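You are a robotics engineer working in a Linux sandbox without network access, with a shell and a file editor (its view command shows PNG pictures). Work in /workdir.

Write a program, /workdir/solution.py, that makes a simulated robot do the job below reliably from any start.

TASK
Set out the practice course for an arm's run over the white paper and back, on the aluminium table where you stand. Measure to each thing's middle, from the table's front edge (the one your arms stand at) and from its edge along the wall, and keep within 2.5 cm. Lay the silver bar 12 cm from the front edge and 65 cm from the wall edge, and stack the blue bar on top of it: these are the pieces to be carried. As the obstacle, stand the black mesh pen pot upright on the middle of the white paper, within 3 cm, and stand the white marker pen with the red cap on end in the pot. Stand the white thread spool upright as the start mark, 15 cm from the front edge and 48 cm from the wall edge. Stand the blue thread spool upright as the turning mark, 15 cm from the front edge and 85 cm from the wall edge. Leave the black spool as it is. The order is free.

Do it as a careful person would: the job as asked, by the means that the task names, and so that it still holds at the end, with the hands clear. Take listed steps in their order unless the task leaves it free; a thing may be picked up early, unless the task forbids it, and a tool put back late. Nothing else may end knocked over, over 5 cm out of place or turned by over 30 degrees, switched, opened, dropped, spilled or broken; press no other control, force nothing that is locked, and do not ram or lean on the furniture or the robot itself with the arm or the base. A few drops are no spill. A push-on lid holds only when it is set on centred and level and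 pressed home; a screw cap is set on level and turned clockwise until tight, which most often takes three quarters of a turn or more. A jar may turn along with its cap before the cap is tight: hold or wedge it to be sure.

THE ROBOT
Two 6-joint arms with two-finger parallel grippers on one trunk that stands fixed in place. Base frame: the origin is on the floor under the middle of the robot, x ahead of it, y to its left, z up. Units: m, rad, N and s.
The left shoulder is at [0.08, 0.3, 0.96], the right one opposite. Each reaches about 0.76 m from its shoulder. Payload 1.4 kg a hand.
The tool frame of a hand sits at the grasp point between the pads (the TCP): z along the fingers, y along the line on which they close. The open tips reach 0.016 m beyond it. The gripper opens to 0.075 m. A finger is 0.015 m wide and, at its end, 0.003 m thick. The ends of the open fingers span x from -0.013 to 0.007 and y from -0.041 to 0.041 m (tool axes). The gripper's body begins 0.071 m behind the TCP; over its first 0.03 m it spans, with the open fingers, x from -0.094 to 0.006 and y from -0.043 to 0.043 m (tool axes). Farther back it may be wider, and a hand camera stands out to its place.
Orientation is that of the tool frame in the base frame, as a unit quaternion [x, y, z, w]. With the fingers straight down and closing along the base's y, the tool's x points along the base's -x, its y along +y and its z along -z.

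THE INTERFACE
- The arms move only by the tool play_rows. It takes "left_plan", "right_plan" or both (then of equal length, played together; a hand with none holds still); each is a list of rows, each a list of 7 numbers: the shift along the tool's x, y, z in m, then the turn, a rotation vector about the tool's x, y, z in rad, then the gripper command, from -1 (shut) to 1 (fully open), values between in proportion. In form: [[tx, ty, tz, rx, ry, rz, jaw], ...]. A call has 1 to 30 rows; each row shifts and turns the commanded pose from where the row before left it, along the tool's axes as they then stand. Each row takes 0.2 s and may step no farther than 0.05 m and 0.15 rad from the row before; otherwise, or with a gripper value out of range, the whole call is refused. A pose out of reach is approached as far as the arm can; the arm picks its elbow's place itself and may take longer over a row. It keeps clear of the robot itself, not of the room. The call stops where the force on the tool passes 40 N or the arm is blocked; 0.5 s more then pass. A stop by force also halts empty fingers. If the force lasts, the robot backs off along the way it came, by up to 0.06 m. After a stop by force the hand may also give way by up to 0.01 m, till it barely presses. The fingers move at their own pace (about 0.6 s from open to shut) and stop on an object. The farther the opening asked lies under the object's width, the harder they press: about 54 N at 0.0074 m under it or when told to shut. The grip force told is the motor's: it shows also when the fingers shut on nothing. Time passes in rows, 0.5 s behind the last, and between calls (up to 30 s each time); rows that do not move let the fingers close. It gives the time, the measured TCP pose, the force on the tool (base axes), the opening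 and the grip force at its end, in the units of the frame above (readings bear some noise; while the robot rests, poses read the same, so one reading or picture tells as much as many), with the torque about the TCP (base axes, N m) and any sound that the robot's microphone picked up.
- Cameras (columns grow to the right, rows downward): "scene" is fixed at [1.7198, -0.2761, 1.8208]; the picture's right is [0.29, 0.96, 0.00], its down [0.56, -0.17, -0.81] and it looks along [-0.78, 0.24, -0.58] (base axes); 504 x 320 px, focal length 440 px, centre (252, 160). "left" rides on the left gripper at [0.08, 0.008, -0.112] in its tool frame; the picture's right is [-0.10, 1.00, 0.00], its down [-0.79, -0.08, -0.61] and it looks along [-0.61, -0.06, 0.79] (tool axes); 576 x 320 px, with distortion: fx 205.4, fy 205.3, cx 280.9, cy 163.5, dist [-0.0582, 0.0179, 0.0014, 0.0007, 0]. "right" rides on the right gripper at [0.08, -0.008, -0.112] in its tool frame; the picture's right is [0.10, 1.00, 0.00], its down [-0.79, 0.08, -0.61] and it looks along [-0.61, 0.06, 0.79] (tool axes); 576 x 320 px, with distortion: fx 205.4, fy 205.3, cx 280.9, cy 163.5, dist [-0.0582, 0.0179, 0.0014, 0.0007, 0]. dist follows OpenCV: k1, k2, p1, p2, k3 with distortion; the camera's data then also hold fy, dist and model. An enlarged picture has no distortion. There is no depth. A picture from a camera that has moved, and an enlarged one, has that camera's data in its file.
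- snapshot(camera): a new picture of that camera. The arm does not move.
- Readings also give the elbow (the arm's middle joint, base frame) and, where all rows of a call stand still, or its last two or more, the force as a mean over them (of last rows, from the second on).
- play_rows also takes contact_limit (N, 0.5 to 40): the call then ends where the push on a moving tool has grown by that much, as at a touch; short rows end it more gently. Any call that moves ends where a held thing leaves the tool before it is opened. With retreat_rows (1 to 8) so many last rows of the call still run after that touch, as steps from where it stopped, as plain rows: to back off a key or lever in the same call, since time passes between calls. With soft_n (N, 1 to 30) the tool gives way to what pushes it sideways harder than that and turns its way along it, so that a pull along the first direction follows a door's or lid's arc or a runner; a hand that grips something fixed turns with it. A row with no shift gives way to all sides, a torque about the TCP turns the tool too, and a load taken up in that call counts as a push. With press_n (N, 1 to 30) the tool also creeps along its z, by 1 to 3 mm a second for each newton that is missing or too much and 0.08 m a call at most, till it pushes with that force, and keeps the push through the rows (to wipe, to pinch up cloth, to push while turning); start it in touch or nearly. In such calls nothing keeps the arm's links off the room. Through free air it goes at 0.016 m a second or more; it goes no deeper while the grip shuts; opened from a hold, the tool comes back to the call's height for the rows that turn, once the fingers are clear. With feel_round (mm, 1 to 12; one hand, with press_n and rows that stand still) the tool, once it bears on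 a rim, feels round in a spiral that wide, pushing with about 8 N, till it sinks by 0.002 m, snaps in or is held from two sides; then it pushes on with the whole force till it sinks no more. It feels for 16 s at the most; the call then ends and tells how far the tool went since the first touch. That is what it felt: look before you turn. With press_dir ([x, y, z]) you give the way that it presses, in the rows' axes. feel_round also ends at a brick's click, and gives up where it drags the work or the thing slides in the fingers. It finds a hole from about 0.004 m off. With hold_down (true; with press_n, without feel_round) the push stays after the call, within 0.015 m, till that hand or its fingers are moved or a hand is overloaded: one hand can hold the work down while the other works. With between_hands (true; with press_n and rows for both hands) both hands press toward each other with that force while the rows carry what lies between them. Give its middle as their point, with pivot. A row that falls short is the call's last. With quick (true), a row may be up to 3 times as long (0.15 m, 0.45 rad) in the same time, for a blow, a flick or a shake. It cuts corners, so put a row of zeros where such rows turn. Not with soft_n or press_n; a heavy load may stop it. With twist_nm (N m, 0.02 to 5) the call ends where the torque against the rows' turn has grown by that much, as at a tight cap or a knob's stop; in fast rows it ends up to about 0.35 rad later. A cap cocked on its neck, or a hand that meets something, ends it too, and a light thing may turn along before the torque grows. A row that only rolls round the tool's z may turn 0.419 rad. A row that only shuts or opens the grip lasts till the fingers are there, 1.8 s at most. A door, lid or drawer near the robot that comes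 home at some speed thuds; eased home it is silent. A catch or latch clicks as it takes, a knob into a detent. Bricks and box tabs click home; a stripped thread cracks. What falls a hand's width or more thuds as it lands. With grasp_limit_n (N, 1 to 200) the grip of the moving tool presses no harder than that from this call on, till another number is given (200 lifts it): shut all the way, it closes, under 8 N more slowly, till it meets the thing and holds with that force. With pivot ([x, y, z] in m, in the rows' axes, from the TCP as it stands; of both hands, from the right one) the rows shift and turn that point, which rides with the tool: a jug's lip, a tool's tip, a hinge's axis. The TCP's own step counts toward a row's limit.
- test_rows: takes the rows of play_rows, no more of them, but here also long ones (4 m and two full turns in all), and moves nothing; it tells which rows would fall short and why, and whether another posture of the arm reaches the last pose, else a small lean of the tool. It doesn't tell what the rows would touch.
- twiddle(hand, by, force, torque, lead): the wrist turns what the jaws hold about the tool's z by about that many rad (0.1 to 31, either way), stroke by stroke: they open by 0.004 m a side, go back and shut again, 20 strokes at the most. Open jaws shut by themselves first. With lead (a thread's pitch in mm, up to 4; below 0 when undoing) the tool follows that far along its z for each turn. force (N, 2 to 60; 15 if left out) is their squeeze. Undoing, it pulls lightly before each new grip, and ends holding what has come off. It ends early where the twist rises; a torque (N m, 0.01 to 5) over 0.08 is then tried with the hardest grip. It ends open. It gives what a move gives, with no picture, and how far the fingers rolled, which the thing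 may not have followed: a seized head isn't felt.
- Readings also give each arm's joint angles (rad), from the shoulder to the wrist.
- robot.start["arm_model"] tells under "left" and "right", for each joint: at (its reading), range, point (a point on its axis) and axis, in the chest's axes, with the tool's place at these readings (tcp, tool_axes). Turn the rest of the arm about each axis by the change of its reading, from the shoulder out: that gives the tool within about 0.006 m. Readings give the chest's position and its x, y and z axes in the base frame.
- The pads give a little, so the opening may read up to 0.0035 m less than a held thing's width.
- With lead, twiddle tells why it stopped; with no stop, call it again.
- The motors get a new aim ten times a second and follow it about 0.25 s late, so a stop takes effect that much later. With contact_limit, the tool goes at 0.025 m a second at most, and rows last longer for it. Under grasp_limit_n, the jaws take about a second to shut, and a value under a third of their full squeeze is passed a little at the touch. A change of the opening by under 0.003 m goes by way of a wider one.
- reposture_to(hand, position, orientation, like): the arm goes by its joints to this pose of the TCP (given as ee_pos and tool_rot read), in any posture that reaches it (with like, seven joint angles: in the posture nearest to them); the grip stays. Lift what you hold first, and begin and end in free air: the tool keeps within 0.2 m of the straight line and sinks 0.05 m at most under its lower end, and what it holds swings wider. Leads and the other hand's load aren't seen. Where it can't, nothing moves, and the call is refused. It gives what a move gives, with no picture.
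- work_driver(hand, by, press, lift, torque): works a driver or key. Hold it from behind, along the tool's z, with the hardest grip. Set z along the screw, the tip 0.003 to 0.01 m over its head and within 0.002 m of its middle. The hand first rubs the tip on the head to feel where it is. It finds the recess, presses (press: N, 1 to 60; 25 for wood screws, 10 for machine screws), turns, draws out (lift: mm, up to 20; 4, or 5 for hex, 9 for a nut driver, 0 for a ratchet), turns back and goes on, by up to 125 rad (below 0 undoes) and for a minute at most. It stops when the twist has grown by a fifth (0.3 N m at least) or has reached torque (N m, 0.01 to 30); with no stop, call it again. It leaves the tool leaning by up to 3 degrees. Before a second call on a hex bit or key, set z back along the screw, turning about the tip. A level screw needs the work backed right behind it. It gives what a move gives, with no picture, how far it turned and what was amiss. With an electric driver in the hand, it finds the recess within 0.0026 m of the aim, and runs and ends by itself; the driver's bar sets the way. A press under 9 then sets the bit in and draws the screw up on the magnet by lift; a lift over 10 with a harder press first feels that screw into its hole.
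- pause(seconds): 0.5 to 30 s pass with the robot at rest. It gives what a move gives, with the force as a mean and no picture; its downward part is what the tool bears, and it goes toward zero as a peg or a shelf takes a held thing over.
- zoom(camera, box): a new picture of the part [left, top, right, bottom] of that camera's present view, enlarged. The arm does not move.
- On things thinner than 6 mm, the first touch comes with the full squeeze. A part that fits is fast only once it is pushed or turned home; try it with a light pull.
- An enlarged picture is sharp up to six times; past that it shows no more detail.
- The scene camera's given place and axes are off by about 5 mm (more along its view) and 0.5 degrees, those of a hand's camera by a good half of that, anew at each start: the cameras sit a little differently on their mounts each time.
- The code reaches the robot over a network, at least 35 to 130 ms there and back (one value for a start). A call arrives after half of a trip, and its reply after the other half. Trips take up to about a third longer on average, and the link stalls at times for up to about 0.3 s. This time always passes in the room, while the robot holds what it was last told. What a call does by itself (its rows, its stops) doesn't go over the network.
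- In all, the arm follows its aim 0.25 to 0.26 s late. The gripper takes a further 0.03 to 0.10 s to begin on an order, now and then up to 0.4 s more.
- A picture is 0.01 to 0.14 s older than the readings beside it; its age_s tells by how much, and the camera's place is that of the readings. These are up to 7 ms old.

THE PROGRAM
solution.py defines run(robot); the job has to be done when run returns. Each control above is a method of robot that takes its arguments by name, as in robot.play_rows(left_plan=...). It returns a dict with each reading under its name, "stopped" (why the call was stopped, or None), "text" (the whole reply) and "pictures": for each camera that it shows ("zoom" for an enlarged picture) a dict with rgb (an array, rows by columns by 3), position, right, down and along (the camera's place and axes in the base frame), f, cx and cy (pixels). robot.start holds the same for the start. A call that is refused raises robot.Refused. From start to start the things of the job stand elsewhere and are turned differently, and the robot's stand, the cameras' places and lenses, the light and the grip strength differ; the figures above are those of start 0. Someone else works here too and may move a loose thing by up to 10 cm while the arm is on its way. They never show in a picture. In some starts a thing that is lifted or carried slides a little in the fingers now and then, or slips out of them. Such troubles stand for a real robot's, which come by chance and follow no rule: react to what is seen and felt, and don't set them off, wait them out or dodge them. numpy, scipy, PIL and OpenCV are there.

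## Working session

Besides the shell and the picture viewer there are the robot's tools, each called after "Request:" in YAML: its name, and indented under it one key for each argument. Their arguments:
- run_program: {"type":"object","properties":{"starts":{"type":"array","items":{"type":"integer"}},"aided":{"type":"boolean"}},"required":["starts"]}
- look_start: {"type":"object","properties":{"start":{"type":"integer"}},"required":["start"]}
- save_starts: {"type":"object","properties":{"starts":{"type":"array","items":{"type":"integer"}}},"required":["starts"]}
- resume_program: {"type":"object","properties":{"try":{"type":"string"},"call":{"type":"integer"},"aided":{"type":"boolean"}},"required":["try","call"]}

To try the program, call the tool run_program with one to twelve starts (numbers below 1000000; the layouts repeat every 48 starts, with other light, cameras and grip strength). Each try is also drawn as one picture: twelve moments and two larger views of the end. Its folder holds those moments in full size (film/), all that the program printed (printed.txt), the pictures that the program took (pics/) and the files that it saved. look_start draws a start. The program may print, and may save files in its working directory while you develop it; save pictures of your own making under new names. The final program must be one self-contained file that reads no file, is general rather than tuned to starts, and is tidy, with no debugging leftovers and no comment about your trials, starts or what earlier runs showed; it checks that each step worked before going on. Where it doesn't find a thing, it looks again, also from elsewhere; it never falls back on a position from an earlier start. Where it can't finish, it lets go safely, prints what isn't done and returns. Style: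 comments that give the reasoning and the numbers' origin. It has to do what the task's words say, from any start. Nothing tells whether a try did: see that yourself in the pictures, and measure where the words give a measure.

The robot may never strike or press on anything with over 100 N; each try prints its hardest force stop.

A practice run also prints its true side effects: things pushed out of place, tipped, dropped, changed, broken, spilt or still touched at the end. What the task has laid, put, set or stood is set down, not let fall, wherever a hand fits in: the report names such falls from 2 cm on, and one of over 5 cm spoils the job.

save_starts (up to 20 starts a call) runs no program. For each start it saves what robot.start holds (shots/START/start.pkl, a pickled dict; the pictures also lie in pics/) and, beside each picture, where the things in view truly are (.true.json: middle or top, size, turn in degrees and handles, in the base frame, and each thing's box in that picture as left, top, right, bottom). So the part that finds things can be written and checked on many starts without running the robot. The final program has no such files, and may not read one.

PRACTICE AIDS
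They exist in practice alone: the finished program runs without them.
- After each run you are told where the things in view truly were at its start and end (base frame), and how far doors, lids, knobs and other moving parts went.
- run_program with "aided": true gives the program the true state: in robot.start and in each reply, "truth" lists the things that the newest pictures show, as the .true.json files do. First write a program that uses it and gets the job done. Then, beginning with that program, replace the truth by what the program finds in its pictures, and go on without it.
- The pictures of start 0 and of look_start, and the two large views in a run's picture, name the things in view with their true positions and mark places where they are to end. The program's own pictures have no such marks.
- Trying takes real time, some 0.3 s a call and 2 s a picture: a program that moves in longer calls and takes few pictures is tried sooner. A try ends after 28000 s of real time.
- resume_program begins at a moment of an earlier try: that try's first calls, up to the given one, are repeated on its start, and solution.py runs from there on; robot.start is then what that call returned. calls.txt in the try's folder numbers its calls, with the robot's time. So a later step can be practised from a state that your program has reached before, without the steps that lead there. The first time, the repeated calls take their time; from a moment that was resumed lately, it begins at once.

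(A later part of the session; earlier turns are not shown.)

```bash
cd /workdir; cat src/p1_model.py src/p2_vision.py
```

```text
"""Set out the practice course on the aluminium table.

The scene camera maps the table and the things on it.  A few pictures from the hand cameras
then tie that map to the arms, whose readings are some degrees off.  From there on the program
loops: look, choose a move that brings the course nearer to done, carry it out, look again.

Units are m, rad, N and s, in the robot's base frame.
"""
from dataclasses import dataclass, replace
from itertools import islice

import cv2
import numpy as np
from scipy.optimize import least_squares
from scipy.sparse.csgraph import dijkstra
from scipy.spatial.transform import Rotation

DEG = np.pi / 180
UP = np.array([0.0, 0.0, 1.0])

# ---------------------------------------------------------------------------- the workplace

TABLE_Z = 0.85            # height of the table top
TABLE_WIDTH = 1.196       # from the wall edge to the free edge, where the monitor's desk begins

# The task's measures: (from the front edge, from the wall edge).
MARKS = {"silver bar": (0.12, 0.65), "white spool": (0.15, 0.48), "blue spool": (0.15, 0.85)}

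# The bar feeder is bolted to the table.  Boxes round its channel and its chute, as
# (from the front edge: least, most; from the wall edge: least, most; height).
FEEDER = [(0.38, 1.0, 0.25, 0.345, 0.11), (0.47, 1.0, 0.0, 0.27, 0.32)]


# ---------------------------------------------------------------------------- geometry

def turn(axis, angle):
    """Rotation matrices about base axis 0, 1 or 2, for an angle or an array of angles."""
    angle = np.asarray(angle, float)
    i, j = (axis + 1) % 3, (axis + 2) % 3
    matrix = np.zeros(angle.shape + (3, 3))
    matrix[..., axis, axis] = 1
    matrix[..., i, i] = matrix[..., j, j] = np.cos(angle)
    matrix[..., j, i] = np.sin(angle)
    matrix[..., i, j] = -np.sin(angle)
    return matrix


def rotation(vector):
    return Rotation.from_rotvec(vector).as_matrix()


def wrap(angle, period=2 * np.pi):
    return (angle + period / 2) % period - period / 2


def unit(vectors):
    return vectors / (np.linalg.norm(vectors, axis=-1, keepdims=True) + 1e-12)


def heading(yaw):
    return np.stack([np.cos(yaw), np.sin(yaw), np.zeros_like(yaw)], -1)


def grid(*axes):
    """All combinations of the given values, one to a row."""
    return np.stack(np.meshgrid(*axes, indexing="ij"), -1).reshape(-1, len(axes))


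def lathe(*profile, count=32):
    """Corners of a round solid about z, from (radius, z) pairs."""
    circle = heading(np.linspace(0, 2 * np.pi, count, endpoint=False))
    return np.vstack([radius * circle + z * UP for radius, z in profile])


def cuboid(*size):
    return grid(*[(-length / 2, length / 2) for length in size])


@dataclass(frozen=True)
class Table:
    """The corner where the front edge meets the wall edge, and the way the table runs back."""
    corner: np.ndarray
    yaw: float

    def point(self, front, wall, height=0.0):
        front, wall, height = (np.asarray(v, float)[..., None] for v in (front, wall, height))
        return (self.corner + front * heading(self.yaw) + wall * heading(self.yaw - np.pi / 2)
                + height * UP)

    def measure(self, points):
        """(from the front edge, from the wall edge, height) of points."""
        return (points - self.corner) @ turn(2, self.yaw) * [1, -1, 1]


def feeder_corners(table):
    return [table.point(*grid(box[:2], box[2:4], (0, box[4])).T) for box in FEEDER]


# ---------------------------------------------------------------------------- the things

STANDING, LYING = 0.0, np.pi / 2


@dataclass(frozen=True)
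class Shape:
    """A thing's measures, about its middle, with z along its length (towards top or cap).

    parts are convex pieces as (colour cue, corners, number of outline points to look at);
    the first part is the one by which the thing is spotted.  rests are the ways in which it
    can come to rest on the table, the usual one first.  period is the turn after which it
    looks the same again.
    """
    radius: float
    length: float
    parts: tuple
    rests: tuple
    period: float = 2 * np.pi


def spool(radius, cue):
    """90 mm high: thread with a rounded foot and a shoulder, and a red core that stands out."""
    core = lathe((0.0125, 0.037), (0.0138, 0.042), (0.013, 0.045))
    thread = lathe((radius - 0.002, -0.042), (radius, -0.038), (radius - 0.0003, 0.031),
                   (0.016, 0.0385))
    return Shape(radius, 0.09, (("red", core, 20), (cue, thread, 44)), (STANDING, LYING))


# All measures are taken from enlarged pictures.  The bars have 2 mm chamfers and a cross hole.
BAR = np.vstack([cuboid(*(np.array([0.021, 0.021, 0.101]) + 0.004 * axis)) for axis in np.eye(3)])
BAR_TOP = grid([-0.0125], (-0.0108, 0.0108), (-0.051, 0.051))
BAR_HOLE = lathe((0.005, 0.0), count=16)[:, ::-1] + [-0.0125, 0, 0.014]
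SHAPES = {
    "paper": Shape(0.177, 0.0, (("paper", cuboid(0.216, 0.279, 0.0), 80),), (STANDING,), np.pi),
    "black spool": spool(0.0355, "dark"),
    "blue spool": spool(0.0225, "blue"),
    "blue bar": Shape(0.0125, 0.105, (("blue", BAR, 48),), (LYING,), np.pi),
    "marker": Shape(0.009, 0.135, (
        ("red", lathe((0.0092, 0.021), (0.0092, 0.0626), (0.0079, 0.0675)), 24),
        ("red", lathe((0.0083, -0.0675), (0.0083, -0.06)), 10),
        ("any", lathe((0.0084, -0.06), (0.0084, 0.021)), 28)), (LYING,)),
    "white spool": spool(0.0285, "any"),
    "pot": Shape(0.04, 0.098, (
        ("dark", lathe((0.04, -0.049), (0.04, -0.0405)), 36),
        ("dark", lathe((0.0405, 0.0425), (0.0405, 0.049)), 36)), (STANDING, LYING)),
    # Bare metal mirrors the room, so its faces have no colour of their own; only its hole has.
    "silver bar": Shape(0.0125, 0.105, (("dark", BAR_HOLE, 12), ("any", BAR_TOP, 36),
                                        ("any", BAR, 40)), (LYING,)),
}


@dataclass(frozen=True, eq=False)
class Thing:
    """Where a thing is.  Its length leans by lean from upright towards yaw."""
    name: str
    centre: np.ndarray
    yaw: float
    lean: float

    @property
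    def shape(self):
        return SHAPES[self.name]

    @property
    def lying(self):
        return self.lean == LYING

    @property
    def axes(self):
        return turn(2, self.yaw) @ turn(1, self.lean)

    def parts(self):
        return [(cue, corners @ self.axes.T + self.centre, count)
                for cue, corners, count in self.shape.parts]

    def corners(self):
        return np.vstack([corners for _, corners, _ in self.parts()])

    def shifted(self, step):
        """Moved by (x, y, yaw)."""
        return replace(self, centre=self.centre + [step[0], step[1], 0], yaw=self.yaw + step[2])

    def away(self, other):
        """How far the other thing's middle is, seen from above."""
        return np.linalg.norm((self.centre - other.centre)[:2])

    def distance(self, points):
        """How far points are outside the thing; below 0 inside.  The pot is an open tube."""
        x, y, z = np.moveaxis((points - self.centre) @ self.axes, -1, 0)
        across = np.maximum(abs(x), abs(y)) if "bar" in self.name else np.hypot(x, y)
        across = across - self.shape.radius
        if self.name == "pot":
            across = abs(across + 0.001) - 0.0015
        along = abs(z) - self.shape.length / 2
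        return np.hypot(across.clip(0), along.clip(0)) + np.maximum(across, along).clip(None, 0)


def on_top(bar):
    return bar.centre[2] > TABLE_Z + 2 * bar.shape.radius


def resting(name, place, yaw, lean):
    """The thing at rest on the table at place (x, y)."""
    shape = SHAPES[name]
    height = shape.radius if lean == LYING else shape.length / 2
    return Thing(name, np.array([place[0], place[1], TABLE_Z + height]), yaw, lean)


# ---------------------------------------------------------------------------- the arms

# Links as robot.start["arm_model"] gives them: a turntable, three joints with parallel axes,
# then a wrist whose two axes meet at WRIST (tool axes, from the TCP).
SHOULDER_OUT, SHOULDER_Z = 0.02, 0.96
UPPER_ARM, FOREARM, WRIST_LINK = 0.264, 0.2522, 0.074
ELBOW_STRAIGHT = 0.2403   # the elbow's reading with the arm stretched
WRIST = np.array([-0.044, 0.0, -0.1663])
FINGERS_DOWN = np.diag([-1.0, 1.0, -1.0])
JOINTS = [0, 1, 3, 4, 5, 6]   # the readings list a seventh joint that this arm lacks
OPENING = 0.075


def tool_axes(poses):
    """Tool axes of poses (x, y, z, yaw, tilt): the fingers lean by tilt from down towards yaw.

    The line on which they close is always level, so that they square up whatever they grip.
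    """
    return turn(2, poses[..., 3]) @ turn(1, -poses[..., 4]) @ FINGERS_DOWN


class Arm:
    """Kinematics of one arm.  A joint's true angle is its reading plus its offset."""

    def __init__(self, side, model):
        self.side = side
        self.sign = 1 if side == "left" else -1     # the arms are mirror images
        self.foot = np.array([*model["point"][0][:2], 0.0])
        self.limits = np.array(model["range"])[JOINTS]
        self.offsets = np.zeros(6)
        self.mount = np.zeros(6)    # the hand camera's turn and shift on its mount, tool axes

    def links(self, angles):
        """Places of the shoulder, the elbow, the forearm's end and the wrist."""
        outward = heading(-self.sign * angles[..., 0])
        pitch = np.cumsum(angles[..., 1:4], -1) - [0, ELBOW_STRAIGHT, 0]
        places = [self.foot + SHOULDER_OUT * outward + SHOULDER_Z * UP]
        for i, length in enumerate((UPPER_ARM, FOREARM, WRIST_LINK)):
            lean = pitch[..., i, None]
            places.append(places[-1] + length * (np.sin(lean) * outward + np.cos(lean) * UP))
        return places

    def forward(self, angles):
        """TCP and tool axes for joint angles."""
        axes = (turn(2, -self.sign * angles[..., 0]) @ turn(1, angles[..., 1:4].sum(-1) - np.pi)
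                @ turn(0, self.sign * (angles[..., 4] - np.pi / 2))
                @ turn(2, self.sign * angles[..., 5]) @ FINGERS_DOWN)
        return self.links(angles)[-1] - axes @ WRIST, axes

    def inverse(self, tcp, axes):
        """Joint angles for tool poses, and the slack left in the tightest joint (below 0: none)."""
        wrist = tcp + axes @ WRIST - self.foot
        bearing = np.arctan2(wrist[..., 1], wrist[..., 0])
        local = turn(2, -bearing) @ axes @ FINGERS_DOWN
        pitch = np.arctan2(local[..., 0, 2], local[..., 2, 2]) + np.pi
        out = np.hypot(wrist[..., 0], wrist[..., 1]) - SHOULDER_OUT - WRIST_LINK * np.sin(pitch)
        high = wrist[..., 2] - SHOULDER_Z - WRIST_LINK * np.cos(pitch)
        cosine = (out ** 2 + high ** 2 - UPPER_ARM ** 2 - FOREARM ** 2) / (2 * UPPER_ARM * FOREARM)
        bend = np.arccos(np.clip(cosine, -1, 1))
        shoulder = np.arctan2(out, high) - np.arctan2(FOREARM * np.sin(bend),
                                                      UPPER_ARM + FOREARM * np.cos(bend))
        angles = np.stack([
            -self.sign * bearing, shoulder, bend + ELBOW_STRAIGHT,
            wrap(pitch - shoulder - bend - ELBOW_STRAIGHT),
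            np.pi / 2 - self.sign * np.arcsin(np.clip(local[..., 1, 2], -1, 1)),
            self.sign * np.arctan2(local[..., 1, 0], local[..., 1, 1])], -1)
        reading = angles - self.offsets
        slack = np.minimum(reading - self.limits[:, 0], self.limits[:, 1] - reading).min(-1)
        # An elbow within 0.2 rad of straight adds under 3 mm of reach and follows poorly, and
        # a wrist bent far sideways brings two axes into line, so that they spin round.
        return angles, np.min([slack, np.minimum(bend, bend - self.offsets[2]) - 0.2,
                               1.15 - abs(angles[..., 4] - np.pi / 2)], 0)

    def slack(self, poses):
        return self.inverse(poses[..., :3], tool_axes(poses))[1]

    def bearing(self, points):
        return np.arctan2(points[..., 1] - self.foot[1], points[..., 0] - self.foot[0])

    def read(self, reply):
        """TCP and tool axes as the motors tell them."""
        return (np.array(reply[self.side + "_ee_pos"]),
                Rotation.from_quat(reply[self.side + "_tool_rot"]).as_matrix())

    def true(self, tcp, axes):
        """Where the tool truly is when it reads as given."""
        return self.forward(self.inverse(tcp, axes)[0] + self.offsets)

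    def command(self, tcp, axes):
        """What the tool must read to be truly as given."""
        return self.forward(self.inverse(tcp, axes)[0] - self.offsets)


# ---------------------------------------------------------------------------- pictures

# The step across an outline that counts as a full match, for each colour cue.
FULL_CONTRAST = {"red": 0.2, "blue": 0.15, "dark": 0.35, "paper": 0.12, "any": 0.12}

# Convex pieces of the gripper, in tool axes, measured in enlarged scene pictures.  A finger is a
# three-cornered plate; its corners are (x, thickness outward from its inner face, z).
FINGER = np.array([(x, y * thick, z) for x, z, thick in (
    (0.0076, 0.016, 0.003), (-0.005, 0.016, 0.003), (-0.047, -0.035, 0.013),
    (0.0076, -0.071, 0.029), (-0.094, -0.05, 0.029), (-0.094, -0.071, 0.029)) for y in (0, 1)])
PALM = grid((-0.094, 0.008), (-0.05, 0.05), (-0.11, -0.058))


def fingers(opening):
    return [(FINGER + [0, opening / 2, 0]) * [1, side, 1] for side in (-1, 1)]


def arm_pieces(arm, readings):
    """Convex pieces that enclose an arm and its hand."""
    tcp, axes = arm.true(*arm.read(readings))
    joints = arm.links(arm.inverse(tcp, axes)[0])
    hand = fingers(readings[arm.side + "_grip_width"]) + [
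        PALM, grid((-0.08, 0), (-0.035, 0.035), (-0.2, -0.1)), grid((0, 0.1), (-0.02, 0.02), (-0.135, -0.105))]
    return ([piece @ axes.T + tcp for piece in hand]
            + [np.vstack([cuboid(0.07, 0.07, 0.07) + end for end in link]) for link in zip(joints, joints[1:])])


def sample(image, pixels):
    """Interpolated values of an image at an array of (column, row) pairs."""
    flat = pixels.reshape(-1, 2).astype(np.float32)
    padded = np.resize(flat, (len(flat) // 1024 + 1, 1024, 2))    # remap wants a 2-D block
    values = cv2.remap(image, padded, None, cv2.INTER_LINEAR, borderMode=cv2.BORDER_REPLICATE)
    return values.reshape(-1, *image.shape[2:])[:len(flat)].reshape(
        pixels.shape[:-1] + image.shape[2:])


def outline(corners, eye, count):
    """Evenly spaced points on a convex solid's outline as seen from eye, with its tangents."""
    rays = corners - eye
    ahead = unit(rays.mean(0))
    across = unit(np.cross(ahead, np.eye(3)[np.abs(ahead).argmin()]))
    flat = rays @ np.stack([across, np.cross(ahead, across)], 1) / (rays @ ahead)[:, None]
    hull = cv2.convexHull(flat.astype(np.float32), returnPoints=False)[:, 0]
    hull = np.r_[hull, hull[0]]
    walked = np.r_[0, np.cumsum(np.linalg.norm(np.diff(flat[hull], axis=0), axis=1))]
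    stops = (np.arange(count) + 0.5) / count * walked[-1]
    side = np.searchsorted(walked, stops) - 1
    share = (stops - walked[side]) / (walked[side + 1] - walked[side])
    along = corners[hull[side + 1]] - corners[hull[side]]
< truncated lines 350-371 >
...sed, so that a
        colour cast drops out too.  12 grey levels are added to calm the grain in the dark.
        """
        if (name, blur) not in self.cues and blur > 0.7:
            self.cues[name, blur] = cv2.GaussianBlur(self.cue(name), (0, 0), blur)
        elif (name, blur) not in self.cues:
            image = cv2.GaussianBlur(self.rgb, (0, 0), 0.7) + 12
            red, green, blue = image.transpose(2, 0, 1)
            if name == "red":       # orange and yellow have far more green than blue
                values = np.maximum(red - green - np.abs(green - blue), 0) / (red + green)
            elif name == "blue":
                values = np.maximum((blue - red) / (blue + red), -0.05)
            elif name == "dark":
                values = -np.log(red + green + blue)
            elif name == "paper":   # lighter than the table, and bluer even than its glare
                values = 2 * np.log(blue / green) + 0.5 * np.log(green)
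            else:
                values = np.log(image) / np.sqrt(3, dtype=np.float32)
            self.cues[name, blur] = values
        return self.cues[name, blur]

    def contrast(self, name, inside, outside, blur=0.7):
        """The step of a cue from pixels inside an outline to pixels outside; 1 is a full match."""
        step = sample(self.cue(name, blur), inside) - sample(self.cue(name, blur), outside)
        return (np.linalg.norm(step, axis=-1) if name == "any" else step) / FULL_CONTRAST[name]

    def match(self, name, pixels, normals, hidden, blur):
        """How well outlines, one to a row, lie on steps of a cue: about 1 where they do."""
        step = self.contrast(name, pixels - 1.6 * blur * normals, pixels + 1.6 * blur * normals, blur)
        return np.where(self.clear(pixels, hidden), np.tanh(step) + 0.1 * step.clip(0, 4), 0.2).mean(1)

    def pixels(self, points, place=None, axes=None):
        if place is None:
            place, axes = self.place, self.axes
        local = (points - place) @ axes
        flat = local[..., :2] / np.maximum(local[..., 2:], 1e-3)
        if self.distortion is not None:     # OpenCV's model, held steady outside the picture
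            k1, k2, p1, p2, k3 = self.distortion
            x, y = flat[..., 0], flat[..., 1]
            r2 = np.minimum(x * x + y * y, 4)
            gain = 1 + r2 * (k1 + r2 * (k2 + r2 * k3))
            flat = np.stack([x * gain + 2 * p1 * x * y + p2 * (r2 + 2 * x * x),
                             y * gain + p1 * (r2 + 2 * y * y) + 2 * p2 * x * y], -1)
        return flat * self.focal + self.middle

    def in_front(self, points):
        return ((points - self.place) @ self.axes[:, 2]).min() > 0.015

    def clear(self, pixels, hidden):
        """Whether pixels lie in the picture and are not marked in hidden."""
        return ((pixels > 1) & (pixels < self.size - 2)).all(-1) & (sample(hidden, pixels) == 0)

    def cover(self, mask, corners, grow):
        """Mark a convex solid in mask, with grow pixels to spare."""
        if self.in_front(corners):
            hull = cv2.convexHull(np.clip(self.pixels(corners), -3000, 3000).astype(np.float32))
            hull = np.round(hull).astype(np.int32)
            cv2.fillConvexPoly(mask, hull, 1)
            cv2.polylines(mask, [hull], True, 1, 2 * grow + 1)

    def hidden_by(self, others, behind=None):
        """Mask of the pixels that are blind or show other things (those before behind, if given)."""
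        mask = self.blind.copy()
        for other in others:
            nearer = behind is None or behind.name == "paper" or (
                np.linalg.norm(other.centre - self.place) < np.linalg.norm(behind.centre - self.place))
            if nearer and other.name != "paper":
                self.cover(mask, other.corners(), 1)
        return mask

    def traced(self, corners, count):
        """Points on a solid's outline, their pixels and the outward normals there."""
        points, tangents = outline(corners, self.place, count)
        pixels = self.pixels(points)
        normals = unit(self.pixels(points + 1e-4 * tangents) - pixels)[:, ::-1] * [1, -1]
        normals *= np.sign(((pixels - pixels.mean(0)) * normals).sum())
        return points, pixels, normals


class HandView(View):
    """A hand camera's picture, with the readings that it was taken at."""

    def __init__(self, picture, arm, reply):
        super().__init__(picture)
        self.arm = arm
        self.tcp, tool = arm.read(reply)
        self.angles = arm.inverse(self.tcp, tool)[0]
        self.mounted = tool.T @ (self.place - self.tcp), tool.T @ self.axes
        # The mount is up to 3 mm off, which is 6 pixels at the fingers.
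        for piece in fingers(reply[arm.side + "_grip_width"]) + [PALM]:
            self.cover(self.blind, piece @ tool.T + self.tcp, 6)
        self.place, self.axes = self.camera(arm.offsets, arm.mount)

    def camera(self, offsets, mount):
        tcp, tool = self.arm.forward(self.angles + offsets)
        return (tcp + tool @ (self.mounted[0] + mount[3:]),
                tool @ rotation(mount[:3]) @ self.mounted[1])


def tiles(view):
    """Boxes of the scene picture that cover the workplace, enlarged to about 1.4 mm a pixel."""
    points = grid(np.arange(0.25, 0.92, 0.03), np.arange(-0.52, 0.86, 0.03), (TABLE_Z, TABLE_Z + 0.12))
    pixels = view.pixels(points)
    pixels = pixels[view.clear(pixels, view.blind)]
    depth = np.mean((points - view.place) @ view.axes[:, 2])
    size = view.size / min(6, depth / view.focal[0] / 0.0014)
    low, high, overlap = pixels.min(0), pixels.max(0), 0.12 * size
    counts = np.ceil((high - low - overlap) / (size - overlap)).astype(int)
    corners = grid(*map(np.linspace, low, high - size, counts)).clip(0, view.size - size)
    return [np.r_[corner, corner + size].tolist() for corner in corners
            if (abs(pixels - corner - size / 2) < (size - overlap) / 2).all(1).any()]


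def stitch(pictures):
    """One picture from equally enlarged ones.  Their exposures differ, so the seams are faded."""
    middles = np.array([[p["cx"], p["cy"]] for p in pictures])
    middle = middles.max(0)
    height, width = pictures[0]["rgb"].shape[:2]
    size = tuple(np.ceil(middle - middles.min(0) + [width, height]).astype(int))
    rows, columns = np.ogrid[:height, :width]
    fade = (np.minimum(rows + 1, height - rows).clip(0, 30)
            * np.minimum(columns + 1, width - columns).clip(0, 30))[..., None]
    total = 0
    for picture, own in zip(pictures, middles):
        scale = pictures[0]["f"] / picture["f"]
        weighed = np.dstack([picture["rgb"] * fade, fade]).astype(np.float32)
        total = total + cv2.warpAffine(weighed, np.c_[scale * np.eye(2), middle - scale * own], size)
    view = View({**pictures[0], "cx": middle[0], "cy": middle[1],
                 "rgb": total[..., :3] / np.maximum(total[..., 3:], 1e-3)})
    view.blind = cv2.dilate((total[..., 3] < 0.5).astype(np.uint8), np.ones((13, 13), np.uint8))
    return view


# ---------------------------------------------------------------------------- finding things

@dataclass
class Edges:
    """Edges found for a thing's outline: its points (own axes), and pixels and normals seen."""
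    points: np.ndarray
    pixels: np.ndarray
    normals: np.ndarray
    support: float      # share of the visible outline that has an edge right at it
    visible: float      # share of the outline that is in view

    def misfit(self, view, thing, place=None, axes=None):
        """How many pixels each edge lies off the outline."""
        points = self.points @ thing.axes.T + thing.centre
        return ((view.pixels(points, place, axes) - self.pixels) * self.normals).sum(1)


def find_edges(view, thing, hidden, reach):
    """Seek the thing's edges across its expected outline, up to reach pixels either way."""
    found, supports, visibles = [(np.zeros((0, 3)), np.zeros((0, 2)), np.zeros((0, 2)))], [], []
    for cue, corners, count in thing.parts():
        if not view.in_front(corners):
            visibles.append(0.0)
            continue
        points, pixels, normals = view.traced(corners, count)
        # A camera's error changes an outline's size by up to 3 %, which counts on large ones.
        slack = 0.015 * np.ptp(pixels, axis=0).clip(0, 200).mean()
        steps = np.arange(-reach - slack, reach + slack, 0.5)
        across = normals[:, None]
        line = pixels[:, None] + steps[:, None] * across
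        strength = view.contrast(cue, line - across, line + across)
        best = (strength.clip(0, 3) * np.exp(-0.5 * (steps / steps[0]) ** 2)).argmax(1)
        best = best.clip(1, len(steps) - 2)
        rows = np.arange(count)
        for _ in range(2):      # the nearness weight must not pull the edge off its crest
            best += np.sign(strength[rows, best + 1] - strength[rows, best - 1]).astype(int) * (
                np.maximum(strength[rows, best + 1], strength[rows, best - 1]) > strength[rows, best])
            best = best.clip(1, len(steps) - 2)
        before, peak, after = (strength[rows, best + i] for i in (-1, 0, 1))
        offset = steps[best] + (0.25 * (after - before)
                                / np.maximum(2 * peak - before - after, 1e-6)).clip(-0.5, 0.5)
        edge = pixels + offset[:, None] * normals
        visible = view.clear(pixels, hidden) & view.clear(edge + normals, hidden)
        good = visible & (peak > 0.3) & (peak >= np.maximum(before, after))
        found.append(((points[good] - thing.centre) @ thing.axes, edge[good], normals[good]))
        visibles.append(visible.mean())
        supports.append((good & (np.abs(offset) < 1.5 + slack)).mean())
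    return Edges(*map(np.vstack, zip(*found)), sum(supports) / max(sum(visibles), 1e-6),
                 float(np.mean(visibles)))


def refine(view, thing, hidden, reach=9):
    """Slide and turn a thing on the table till its outline lies on the picture's edges."""
    for pixels in (reach, 0.7 * reach, 4, 3):
        edges = find_edges(view, thing, hidden, pixels)
        if len(edges.points) < 10:
            break
        # The weak pull on the step holds whatever the picture leaves free, like a spool's yaw.
        fit = least_squares(
            lambda step: np.r_[edges.misfit(view, thing.shifted(step)), step / [0.02, 0.02, 0.3]],
            np.zeros(3), loss="cauchy", f_scale=max(0.8, pixels / 4), x_scale=[0.01, 0.01, 0.2])
        thing = thing.shifted(fit.x)
    return thing, find_edges(view, thing, hidden, 3)


def search(view, name, hidden, area):
    """Try a thing at all places that area admits, in all its rests; give the best few."""
    shape = SHAPES[name]
    spacing, blur, turn_step = (0.008, 4, 4 * DEG) if name == "paper" else (0.004, 1.5, 7.5 * DEG)
    places = grid(np.arange(0.2, 0.95, spacing), np.arange(-0.6, 0.8, spacing), [TABLE_Z])
    places = places[area(places)]
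    places = places[view.clear(view.pixels(places), view.blind * 0) & ((places - view.place) @ view.axes[:, 2] > 0.05)]
    if len(places) == 0:
        return []
    # Skip the places where the thing's first part would not stand out from its surroundings.
    cue, spot = shape.parts[0][:2]
    width = np.sort(np.ptp(spot, axis=0))[1] * view.focal[0] / np.linalg.norm(
        places.mean(0) - view.place)
    lively = view.cue(cue, round(width / 5, 1)) - view.cue(cue, round(width, 1))
    lively = (lively > 0.25 * FULL_CONTRAST[cue]).astype(np.uint8) * (view.blind == 0)
    # An outline changes little while the thing stays within a cell of 0.2 m.
    cells = np.floor(places / 0.2).astype(int) @ [1, 100, 0]
    shifts, tried = places * [1, 1, 0], []
    for lean in shape.rests:
        for yaw in np.arange(0, shape.period, turn_step) if lean or name == "paper" else [0.0]:
            parts = resting(name, (0, 0), yaw, lean).parts()
            likely = view.clear(view.pixels(shifts + parts[0][1].mean(0)), 1 - lively)
            for cell in np.unique(cells[likely]):
                batch = shifts[likely & (cells == cell)]
                score = 0
                for cue, corners, count in parts:
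                    points, _, normals = view.traced(corners + batch.mean(0), count // 2)
                    pixels = view.pixels(points + (batch - batch.mean(0))[:, None])
                    score = score + view.match(cue, pixels, normals, hidden, blur)
                tried.append((score.max(), resting(name, batch[score.argmax()], yaw, lean)))
    picks = []
    for _, thing in sorted(tried, key=lambda pair: -pair[0]):
        if len(picks) < 8 and not any(
                pick.lean == thing.lean and pick.away(thing) < 0.01
                and abs(wrap(pick.yaw - thing.yaw)) < 0.2 for pick in picks):
            picks.append(thing)
    return picks


def trust(edges):
    """How well a fit is borne out, from 0 to 1; a thing that is mostly hidden is trusted less."""
    return edges.support * min(1.0, edges.visible / 0.5)


def locate(view, name, others, expected, area):
    """Find a thing where it is expected, or else in area, if one is given.  None if it is not seen."""
    def fitted(thing):
        thing, edges = refine(view, thing, view.hidden_by(others, thing))
        # Seen from one side only, a half-hidden standing thing can pass for a toppled one.
        return trust(edges) - 0.1 * (thing.lean != thing.shape.rests[0]), thing

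    worth, best = fitted(expected) if expected and expected.lean in expected.shape.rests else (0, None)
    if worth >= 0.7 or not area:
        return best if worth >= 0.7 else None
    for guess in search(view, name, view.hidden_by(others), area):
        rival, thing = fitted(guess)
        # Two things cannot share a place: a like outline there is the other thing's.
        taken = any(thing.away(other) < 0.7 * (thing.shape.radius + other.shape.radius)
                    for other in others if "paper" not in (name, other.name))
        if rival > worth + 0.02 and not taken:
            worth, best = rival, thing
    return best if worth >= 0.58 else None


def marker_in_pot(view, pot):
    """The marker as it leans on the pot's rim, known by its cap, or None."""
    tried = []
    for yaw, lean, aside in grid(np.arange(0, 360, 10) * DEG, np.arange(5, 36, 6) * DEG, (-0.012, 0, 0.012)):
        marker = Thing("marker", pot.centre, yaw, lean)
        inside = np.sqrt((pot.shape.radius - 0.011) ** 2 - aside ** 2)
        at_rim = pot.centre + turn(2, yaw) @ [inside, aside, pot.shape.length / 2]
        over_middle = 0.092 / np.cos(lean) - marker.shape.length / 2    # the pot is 92 mm deep for it
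        marker = replace(marker, centre=at_rim - over_middle * marker.axes[:, 2])
        cue, cap, count = marker.parts()[0]
        if view.in_front(cap):
            _, pixels, normals = view.traced(cap, count)
            tried.append((view.match(cue, pixels[None], normals, view.blind, 1.0)[0], marker))
    score, marker = max(tried, key=lambda pair: pair[0], default=(0, None))
    return marker if score > 0.6 else None
```

```bash
cd /workdir; sed -n 48,78p src/p2_vision.py; cat src/p3_calib.py; cat dev/spy.py
```

```text
    stops = (np.arange(count) + 0.5) / count * walked[-1]
    side = np.searchsorted(walked, stops) - 1
    share = (stops - walked[side]) / (walked[side + 1] - walked[side])
    along = corners[hull[side + 1]] - corners[hull[side]]
    return corners[hull[side]] + share[:, None] * along, unit(along)


class View:
    """A picture with its camera.  place and axes are the best known; given holds the told ones."""

    def __init__(self, picture):
        self.rgb = np.asarray(picture["rgb"], np.float32)
        self.size = np.array(self.rgb.shape[1::-1])
        axes = np.stack([picture["right"], picture["down"], picture["along"]], 1)
        self.given = np.array(picture["position"], float), Rotation.from_matrix(axes).as_matrix()
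        self.place, self.axes = self.given
        self.focal = np.array([picture["f"], picture.get("fy", picture["f"])])
        self.middle = np.array([picture["cx"], picture["cy"]])
        self.distortion = picture.get("dist")
        self.blind = np.zeros(self.rgb.shape[:2], np.uint8)
        self.cues = {}

    def cue(self, name, blur=0.7):
        """A map of how red, blue, dark or paper-like the picture is.

        All are ratios, so that exposure drops out, and only their steps are used, so that a
        colour cast drops out too.  12 grey levels are added to calm the grain in the dark.
        """
        if (name, blur) not in self.cues and blur > 0.7:
            self.cues[name, blur] = cv2.GaussianBlur(self.cue(name), (0, 0), blur)
        elif (name, blur) not in self.cues:


# ---------------------------------------------------------------------------- calibration

MID_REACH = np.array([0.0, 0.6, 1.5, 1.0, np.pi / 2, 0.0])


def slide_edges(view, thing, hidden, reach):
    """Like find_edges for a camera that is far off: slide the outline over the picture whole."""
    if not view.in_front(thing.corners()):
        return None
    traces = [(cue, *view.traced(corners, count // 2)) for cue, corners, count in thing.parts()]
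    shifts = grid(*[np.arange(-reach, reach + 1, 2.0)] * 2)
    scores = np.mean([view.match(cue, pixels + shifts[:, None], normals, hidden, 1.5)
                      for cue, _, pixels, normals in traces], 0)
    points, pixels, normals = (np.vstack([trace[i] for trace in traces]) for i in (1, 2, 3))
    pixels = pixels + shifts[scores.argmax()]
    return Edges((points - thing.centre) @ thing.axes, pixels, normals, scores.max(),
                 view.clear(pixels, hidden).mean())


def adjust(scene, hands, arms, things, sightings, tolerance):
    """Fit the scene camera, the arms' errors and the things' places to all sightings at once.

    A sighting is (view, name, edges).  Edges that stay more than about tolerance pixels off
    lose their say, so that a wrong match or a thing that has been moved does no harm.
    """
    names = list(things)
    seen = {view: [(names.index(name), edges) for other, name, edges in sightings if other is view]
            for view in [scene] + hands}
    # The expected errors, from the robot's description: the scene camera 0.5 degrees and 5 mm
    # (more along its view), the joints some degrees, the hand cameras half the scene's errors.
    spread = np.r_[[0.5 * DEG] * 3, 0.006, 0.006, 0.012,
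                   ([2.5 * DEG] * 6 + [0.3 * DEG] * 3 + [0.003] * 3) * 2, [0.05, 0.05, 0.2] * len(names)]

    def unpack(scaled):
        values = scaled * spread
        place, axes = scene.given
        cameras = {scene: (place + axes @ values[3:6], axes @ rotation(values[:3]))}
        errors = dict(zip(arms, values[6:30].reshape(2, 2, 6)))
        cameras.update({view: view.camera(*errors[view.arm]) for view in hands})
        return cameras, errors, [things[name].shifted(step)
                                 for name, step in zip(names, values[30:].reshape(-1, 3))]

    def residuals(scaled):
        cameras, errors, moved = unpack(scaled)
        frames = [(thing.axes.T, thing.centre) for thing in moved]
        misfits = []
        for view, found in seen.items():
            if found:
                points = np.vstack([edges.points @ frames[i][0] + frames[i][1] for i, edges in found])
                off = view.pixels(points, *cameras[view]) - np.vstack([e.pixels for _, e in found])
                misfits.append((off * np.vstack([e.normals for _, e in found])).sum(1))
        misfit = np.concatenate(misfits) / tolerance
        # Neighbouring edges share their errors, so each counts for less than one.
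        # The joints' errors largely cancel at the fingertips, which are only millimetres off.
        tips = [arm.forward(MID_REACH + errors[arm][0])[0] - arm.forward(MID_REACH)[0] for arm in arms]
        return np.r_[0.3 * np.sign(misfit) * np.sqrt(np.log1p(misfit ** 2)),
                     np.ravel(tips) / 0.006, scaled]

    place, axes = scene.given
    start = np.r_[Rotation.from_matrix(axes.T @ scene.axes).as_rotvec(), (scene.place - place) @ axes,
                  np.ravel([(arm.offsets, arm.mount) for arm in arms]), np.zeros(3 * len(names))]
    cameras, errors, moved = unpack(least_squares(residuals, start / spread, max_nfev=12).x)
    for view, (place, axes) in cameras.items():
        view.place, view.axes = place, axes
    for arm in arms:
        arm.offsets, arm.mount = errors[arm]
    return dict(zip(names, moved))


def calibrate(scene, hands, arms, things):
    """Bring all pictures to agree, from coarse to fine.  Gives the things and the sightings."""
    # At first a thing may show 50 pixels off: 5 degrees of the hand and 35 mm of the map.
    for reach, tolerance in ((50, 12), (20, 5), (6, 2), (3, 1.2)):
        sightings = []
        for view in [scene] + hands:
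            for name, thing in things.items():
                hidden = view.hidden_by([other for other in things.values() if other is not thing], thing)
                if reach < 10 or view is scene:
                    edges = find_edges(view, thing, hidden, min(reach, 4))
                    good = edges.support > 0.5 and edges.visible > 0.25
                else:
                    edges = slide_edges(view, thing, view.blind, reach)
                    good = edges and edges.support > 0.7 and edges.visible > 0.6
                if good:
                    sightings.append((view, name, edges))
        things = adjust(scene, hands, arms, things, sightings, tolerance)
    return things, sightings


def edge_profile(view, hidden, table, across, offsets, span):
    """How strong a step the picture shows along lines parallel to an edge of the table.

    across is 0 for the front edge and 1 for the wall edge; the lines lie offsets inside it and
    run over span.  Steps are averaged over 20 mm with their sign, to calm the grain, and are
    capped, so that a short bright thing counts for less than a long faint edge.
    """
    along = np.arange(*span, 0.02)[:, None] + np.arange(0, 0.02, 0.004)
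    sides = []
    for shift in (-0.003, 0.003):
        pair = [offsets[:, None, None] + shift, along]
        sides.append(view.pixels(table.point(pair[across], pair[1 - across])))
    clear = (view.clear(sides[0], hidden) & view.clear(sides[1], hidden)).all(-1)
    step = (sample(view.cue("any"), sides[0]) - sample(view.cue("any"), sides[1])).mean(2)
    strength = np.linalg.norm(step, axis=-1).clip(0, 0.12)
    return (strength * clear).sum(1) / np.maximum(clear.sum(1), 5)


def first_crest(offsets, profile):
    """The innermost edge in a profile that runs outward: the table top itself is plain."""
    risen = np.flatnonzero(profile > max(0.025, 0.45 * profile.max()))
    if len(risen) == 0 or risen[0] == 0:
        return None
    crest = np.s_[risen[0]:risen[0] + 10]
    return np.average(offsets[crest], weights=(profile[crest] / profile[crest].max()) ** 4)


def find_table(corner_view, scene, things):
    """The table's front and wall edges, or None if the corner is not to be seen.

    The left hand's camera looks at the corner from the same side every time and finds both
    edges safely.  The scene camera, which shares its errors with the map, then sharpens them.
    """
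    table = Table(np.array([0.34, 0.72, TABLE_Z]), 0.0)    # the middle of the range searched
    for view, reach, spans in ((corner_view, 0.15, [(0.1, 0.4), (0.04, 0.24)]),
                               (scene, 0.022, [(0.05, 1.1), (0.02, 0.24)])):
        offsets = np.arange(reach, -reach, -0.001)
        for across, span in enumerate(spans):
            hidden = view.hidden_by(things.values())
            if view is scene:
                for box in feeder_corners(table):
                    view.cover(hidden, box, 0)
            turns = np.arange(-2, 2.1, 0.1) * DEG if view is scene and across == 0 else [0.0]
            turned = [replace(table, yaw=table.yaw + angle) for angle in turns]
            profiles = [edge_profile(view, hidden, each, across, offsets, span) for each in turned]
            best = np.argmax([np.sum(profile ** 4) for profile in profiles])
            offset = first_crest(offsets, profiles[best])
            if offset is not None:
                table = replace(turned[best], corner=turned[best].point(*np.eye(2)[across] * offset))
            elif view is corner_view:
                return None
    # The wall's shadow makes its edge seem about 3 mm nearer than it is.
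    return replace(table, corner=table.point(0, -0.003))


# ======== development only: logs every call
import pickle as _pk, time as _tm, traceback as _tb
np.set_printoptions(precision=3,suppress=True,linewidth=200)
_run=run; _W={}; _LOG=[]
def _wrap(cls,name,after=None,before=None):
    f=getattr(cls,name)
    def g(self,*a,**k):
        if before: before(self,*a,**k)
        t0=_tm.process_time(); o=f(self,*a,**k)
        if after: after(self,o,_tm.process_time()-t0,*a,**k)
        return o
    setattr(cls,name,g)
def _fmt(w,t): return f"{t.name[:7]}({w.table.measure(t.centre)[0]:.3f},{w.table.measure(t.centre)[1]:.3f}"+(f",{np.degrees(wrap(t.yaw)):.0f}" if t.lean else '')+(f",lean{np.degrees(t.lean):.0f}" if t.lean not in t.shape.rests[:1] else '')+(',top' if 'bar' in t.name and on_top(t) else '')+')'
_N=[0]
def _call(w,o,dt,tool,**k):
    _N[0]+=1; _W['w']=w
    _LOG.append((_N[0],tool,k,{a:b for a,b in o.items() if a!='pictures'},{c:{a:b for a,b in p.items() if a!='rgb'} for c,p in o.get('pictures',{}).items()}))
def _go(w,o,dt,arm,goal,pace,**k):
    e=w.pose(arm)-goal; R=turn(2,goal[3])
    print(f"  #{_N[0]} {arm.side[0]} go {goal[:3]} y{np.degrees(goal[3]):.0f} t{np.degrees(goal[4]):.0f} err(ahead,side,up){(1000*e[:3]@R).round(1)} {np.degrees(e[3:]).round(1)} F{np.array(w.readings[arm.side+'_ft_force']).round(1)} w{1000*w.width(arm):.1f}",o or '',k or '')
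def _fing(w,o,dt,arm,op): print(f"  #{_N[0]} {arm.side[0]} fingers {op:.3f} -> w{1000*w.width(arm):.1f} grip {w.readings[arm.side+'_grasp_force']} z{w.pose(arm)[2]:.4f} F{np.array(w.readings[arm.side+'_ft_force']).round(1)}")
def _map(w,o,dt,*a): print(f"#{_N[0]} MAP {dt:.0f}s",' '.join(_fmt(w,t) for t in w.things.values()),'MISSING' if len(w.things)<8 else '')
def _mv(p,m,dt,*a):
    w=_W['w']
    if m: print(f"#{_N[0]} MOVE {dt:.0f}s {m.arm.side} {_fmt(w,m.thing)} -> {_fmt(w,m.target)} tilt {np.degrees(m.grasp[4]):.0f}/{np.degrees(m.place[4]):.0f} way {len(m.way)} h{100*(m.way[:,2].max()-m.grasp[2]):.0f}")
def _aim(w,o,dt,m): print(f"  #{_N[0]} aim corr {(1000*(o-m.grasp)[:3]).round(1)} {np.degrees((o-m.grasp)[3]):.1f}")
_K=[0]
def _view(w,v,dt,*a):
    _K[0]+=1; n=f"v{_N[0]:03d}_{a[0].side if a else 'scene'}"
    cv2.imwrite(n+'.jpg',v.rgb[...,::-1].clip(0,255).astype(np.uint8),[1,96])
    _LOG.append((_N[0],'view',n,dict(place=v.place,axes=v.axes,given=v.given,focal=v.focal,middle=v.middle,distortion=v.distortion,blind=np.packbits(v.blind),things={k:(t.name,t.centre,t.yaw,t.lean) for k,t in w.things.items()},table=w.table and (w.table.corner,w.table.yaw),arms={r.side:(r.offsets,r.mount) for r in w.arms}),None))
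_wrap(Worker,'call',_call); _wrap(Worker,'go',_go); _wrap(Worker,'set_fingers',_fing); _wrap(Worker,'survey',_map); _wrap(Worker,'get_bearings',_map)
_wrap(Planner,'next_move',_mv); _wrap(Worker,'aim',_aim); _wrap(Worker,'scene_view',_view); _wrap(Worker,'hand_view',_view)
def run(robot):
    import builtins,functools
    f=open('dbg.txt','w'); real=builtins.print
    def pr(*a,**k):
        real(*a,file=f,flush=True)
        if not str(a[0]).lstrip().startswith('#'): real(*a)
    globals()['print']=pr
    try: _run(robot)
    except Exception: pr(_tb.format_exc())
    finally: _pk.dump(_LOG,open('log.pkl','wb'))
```

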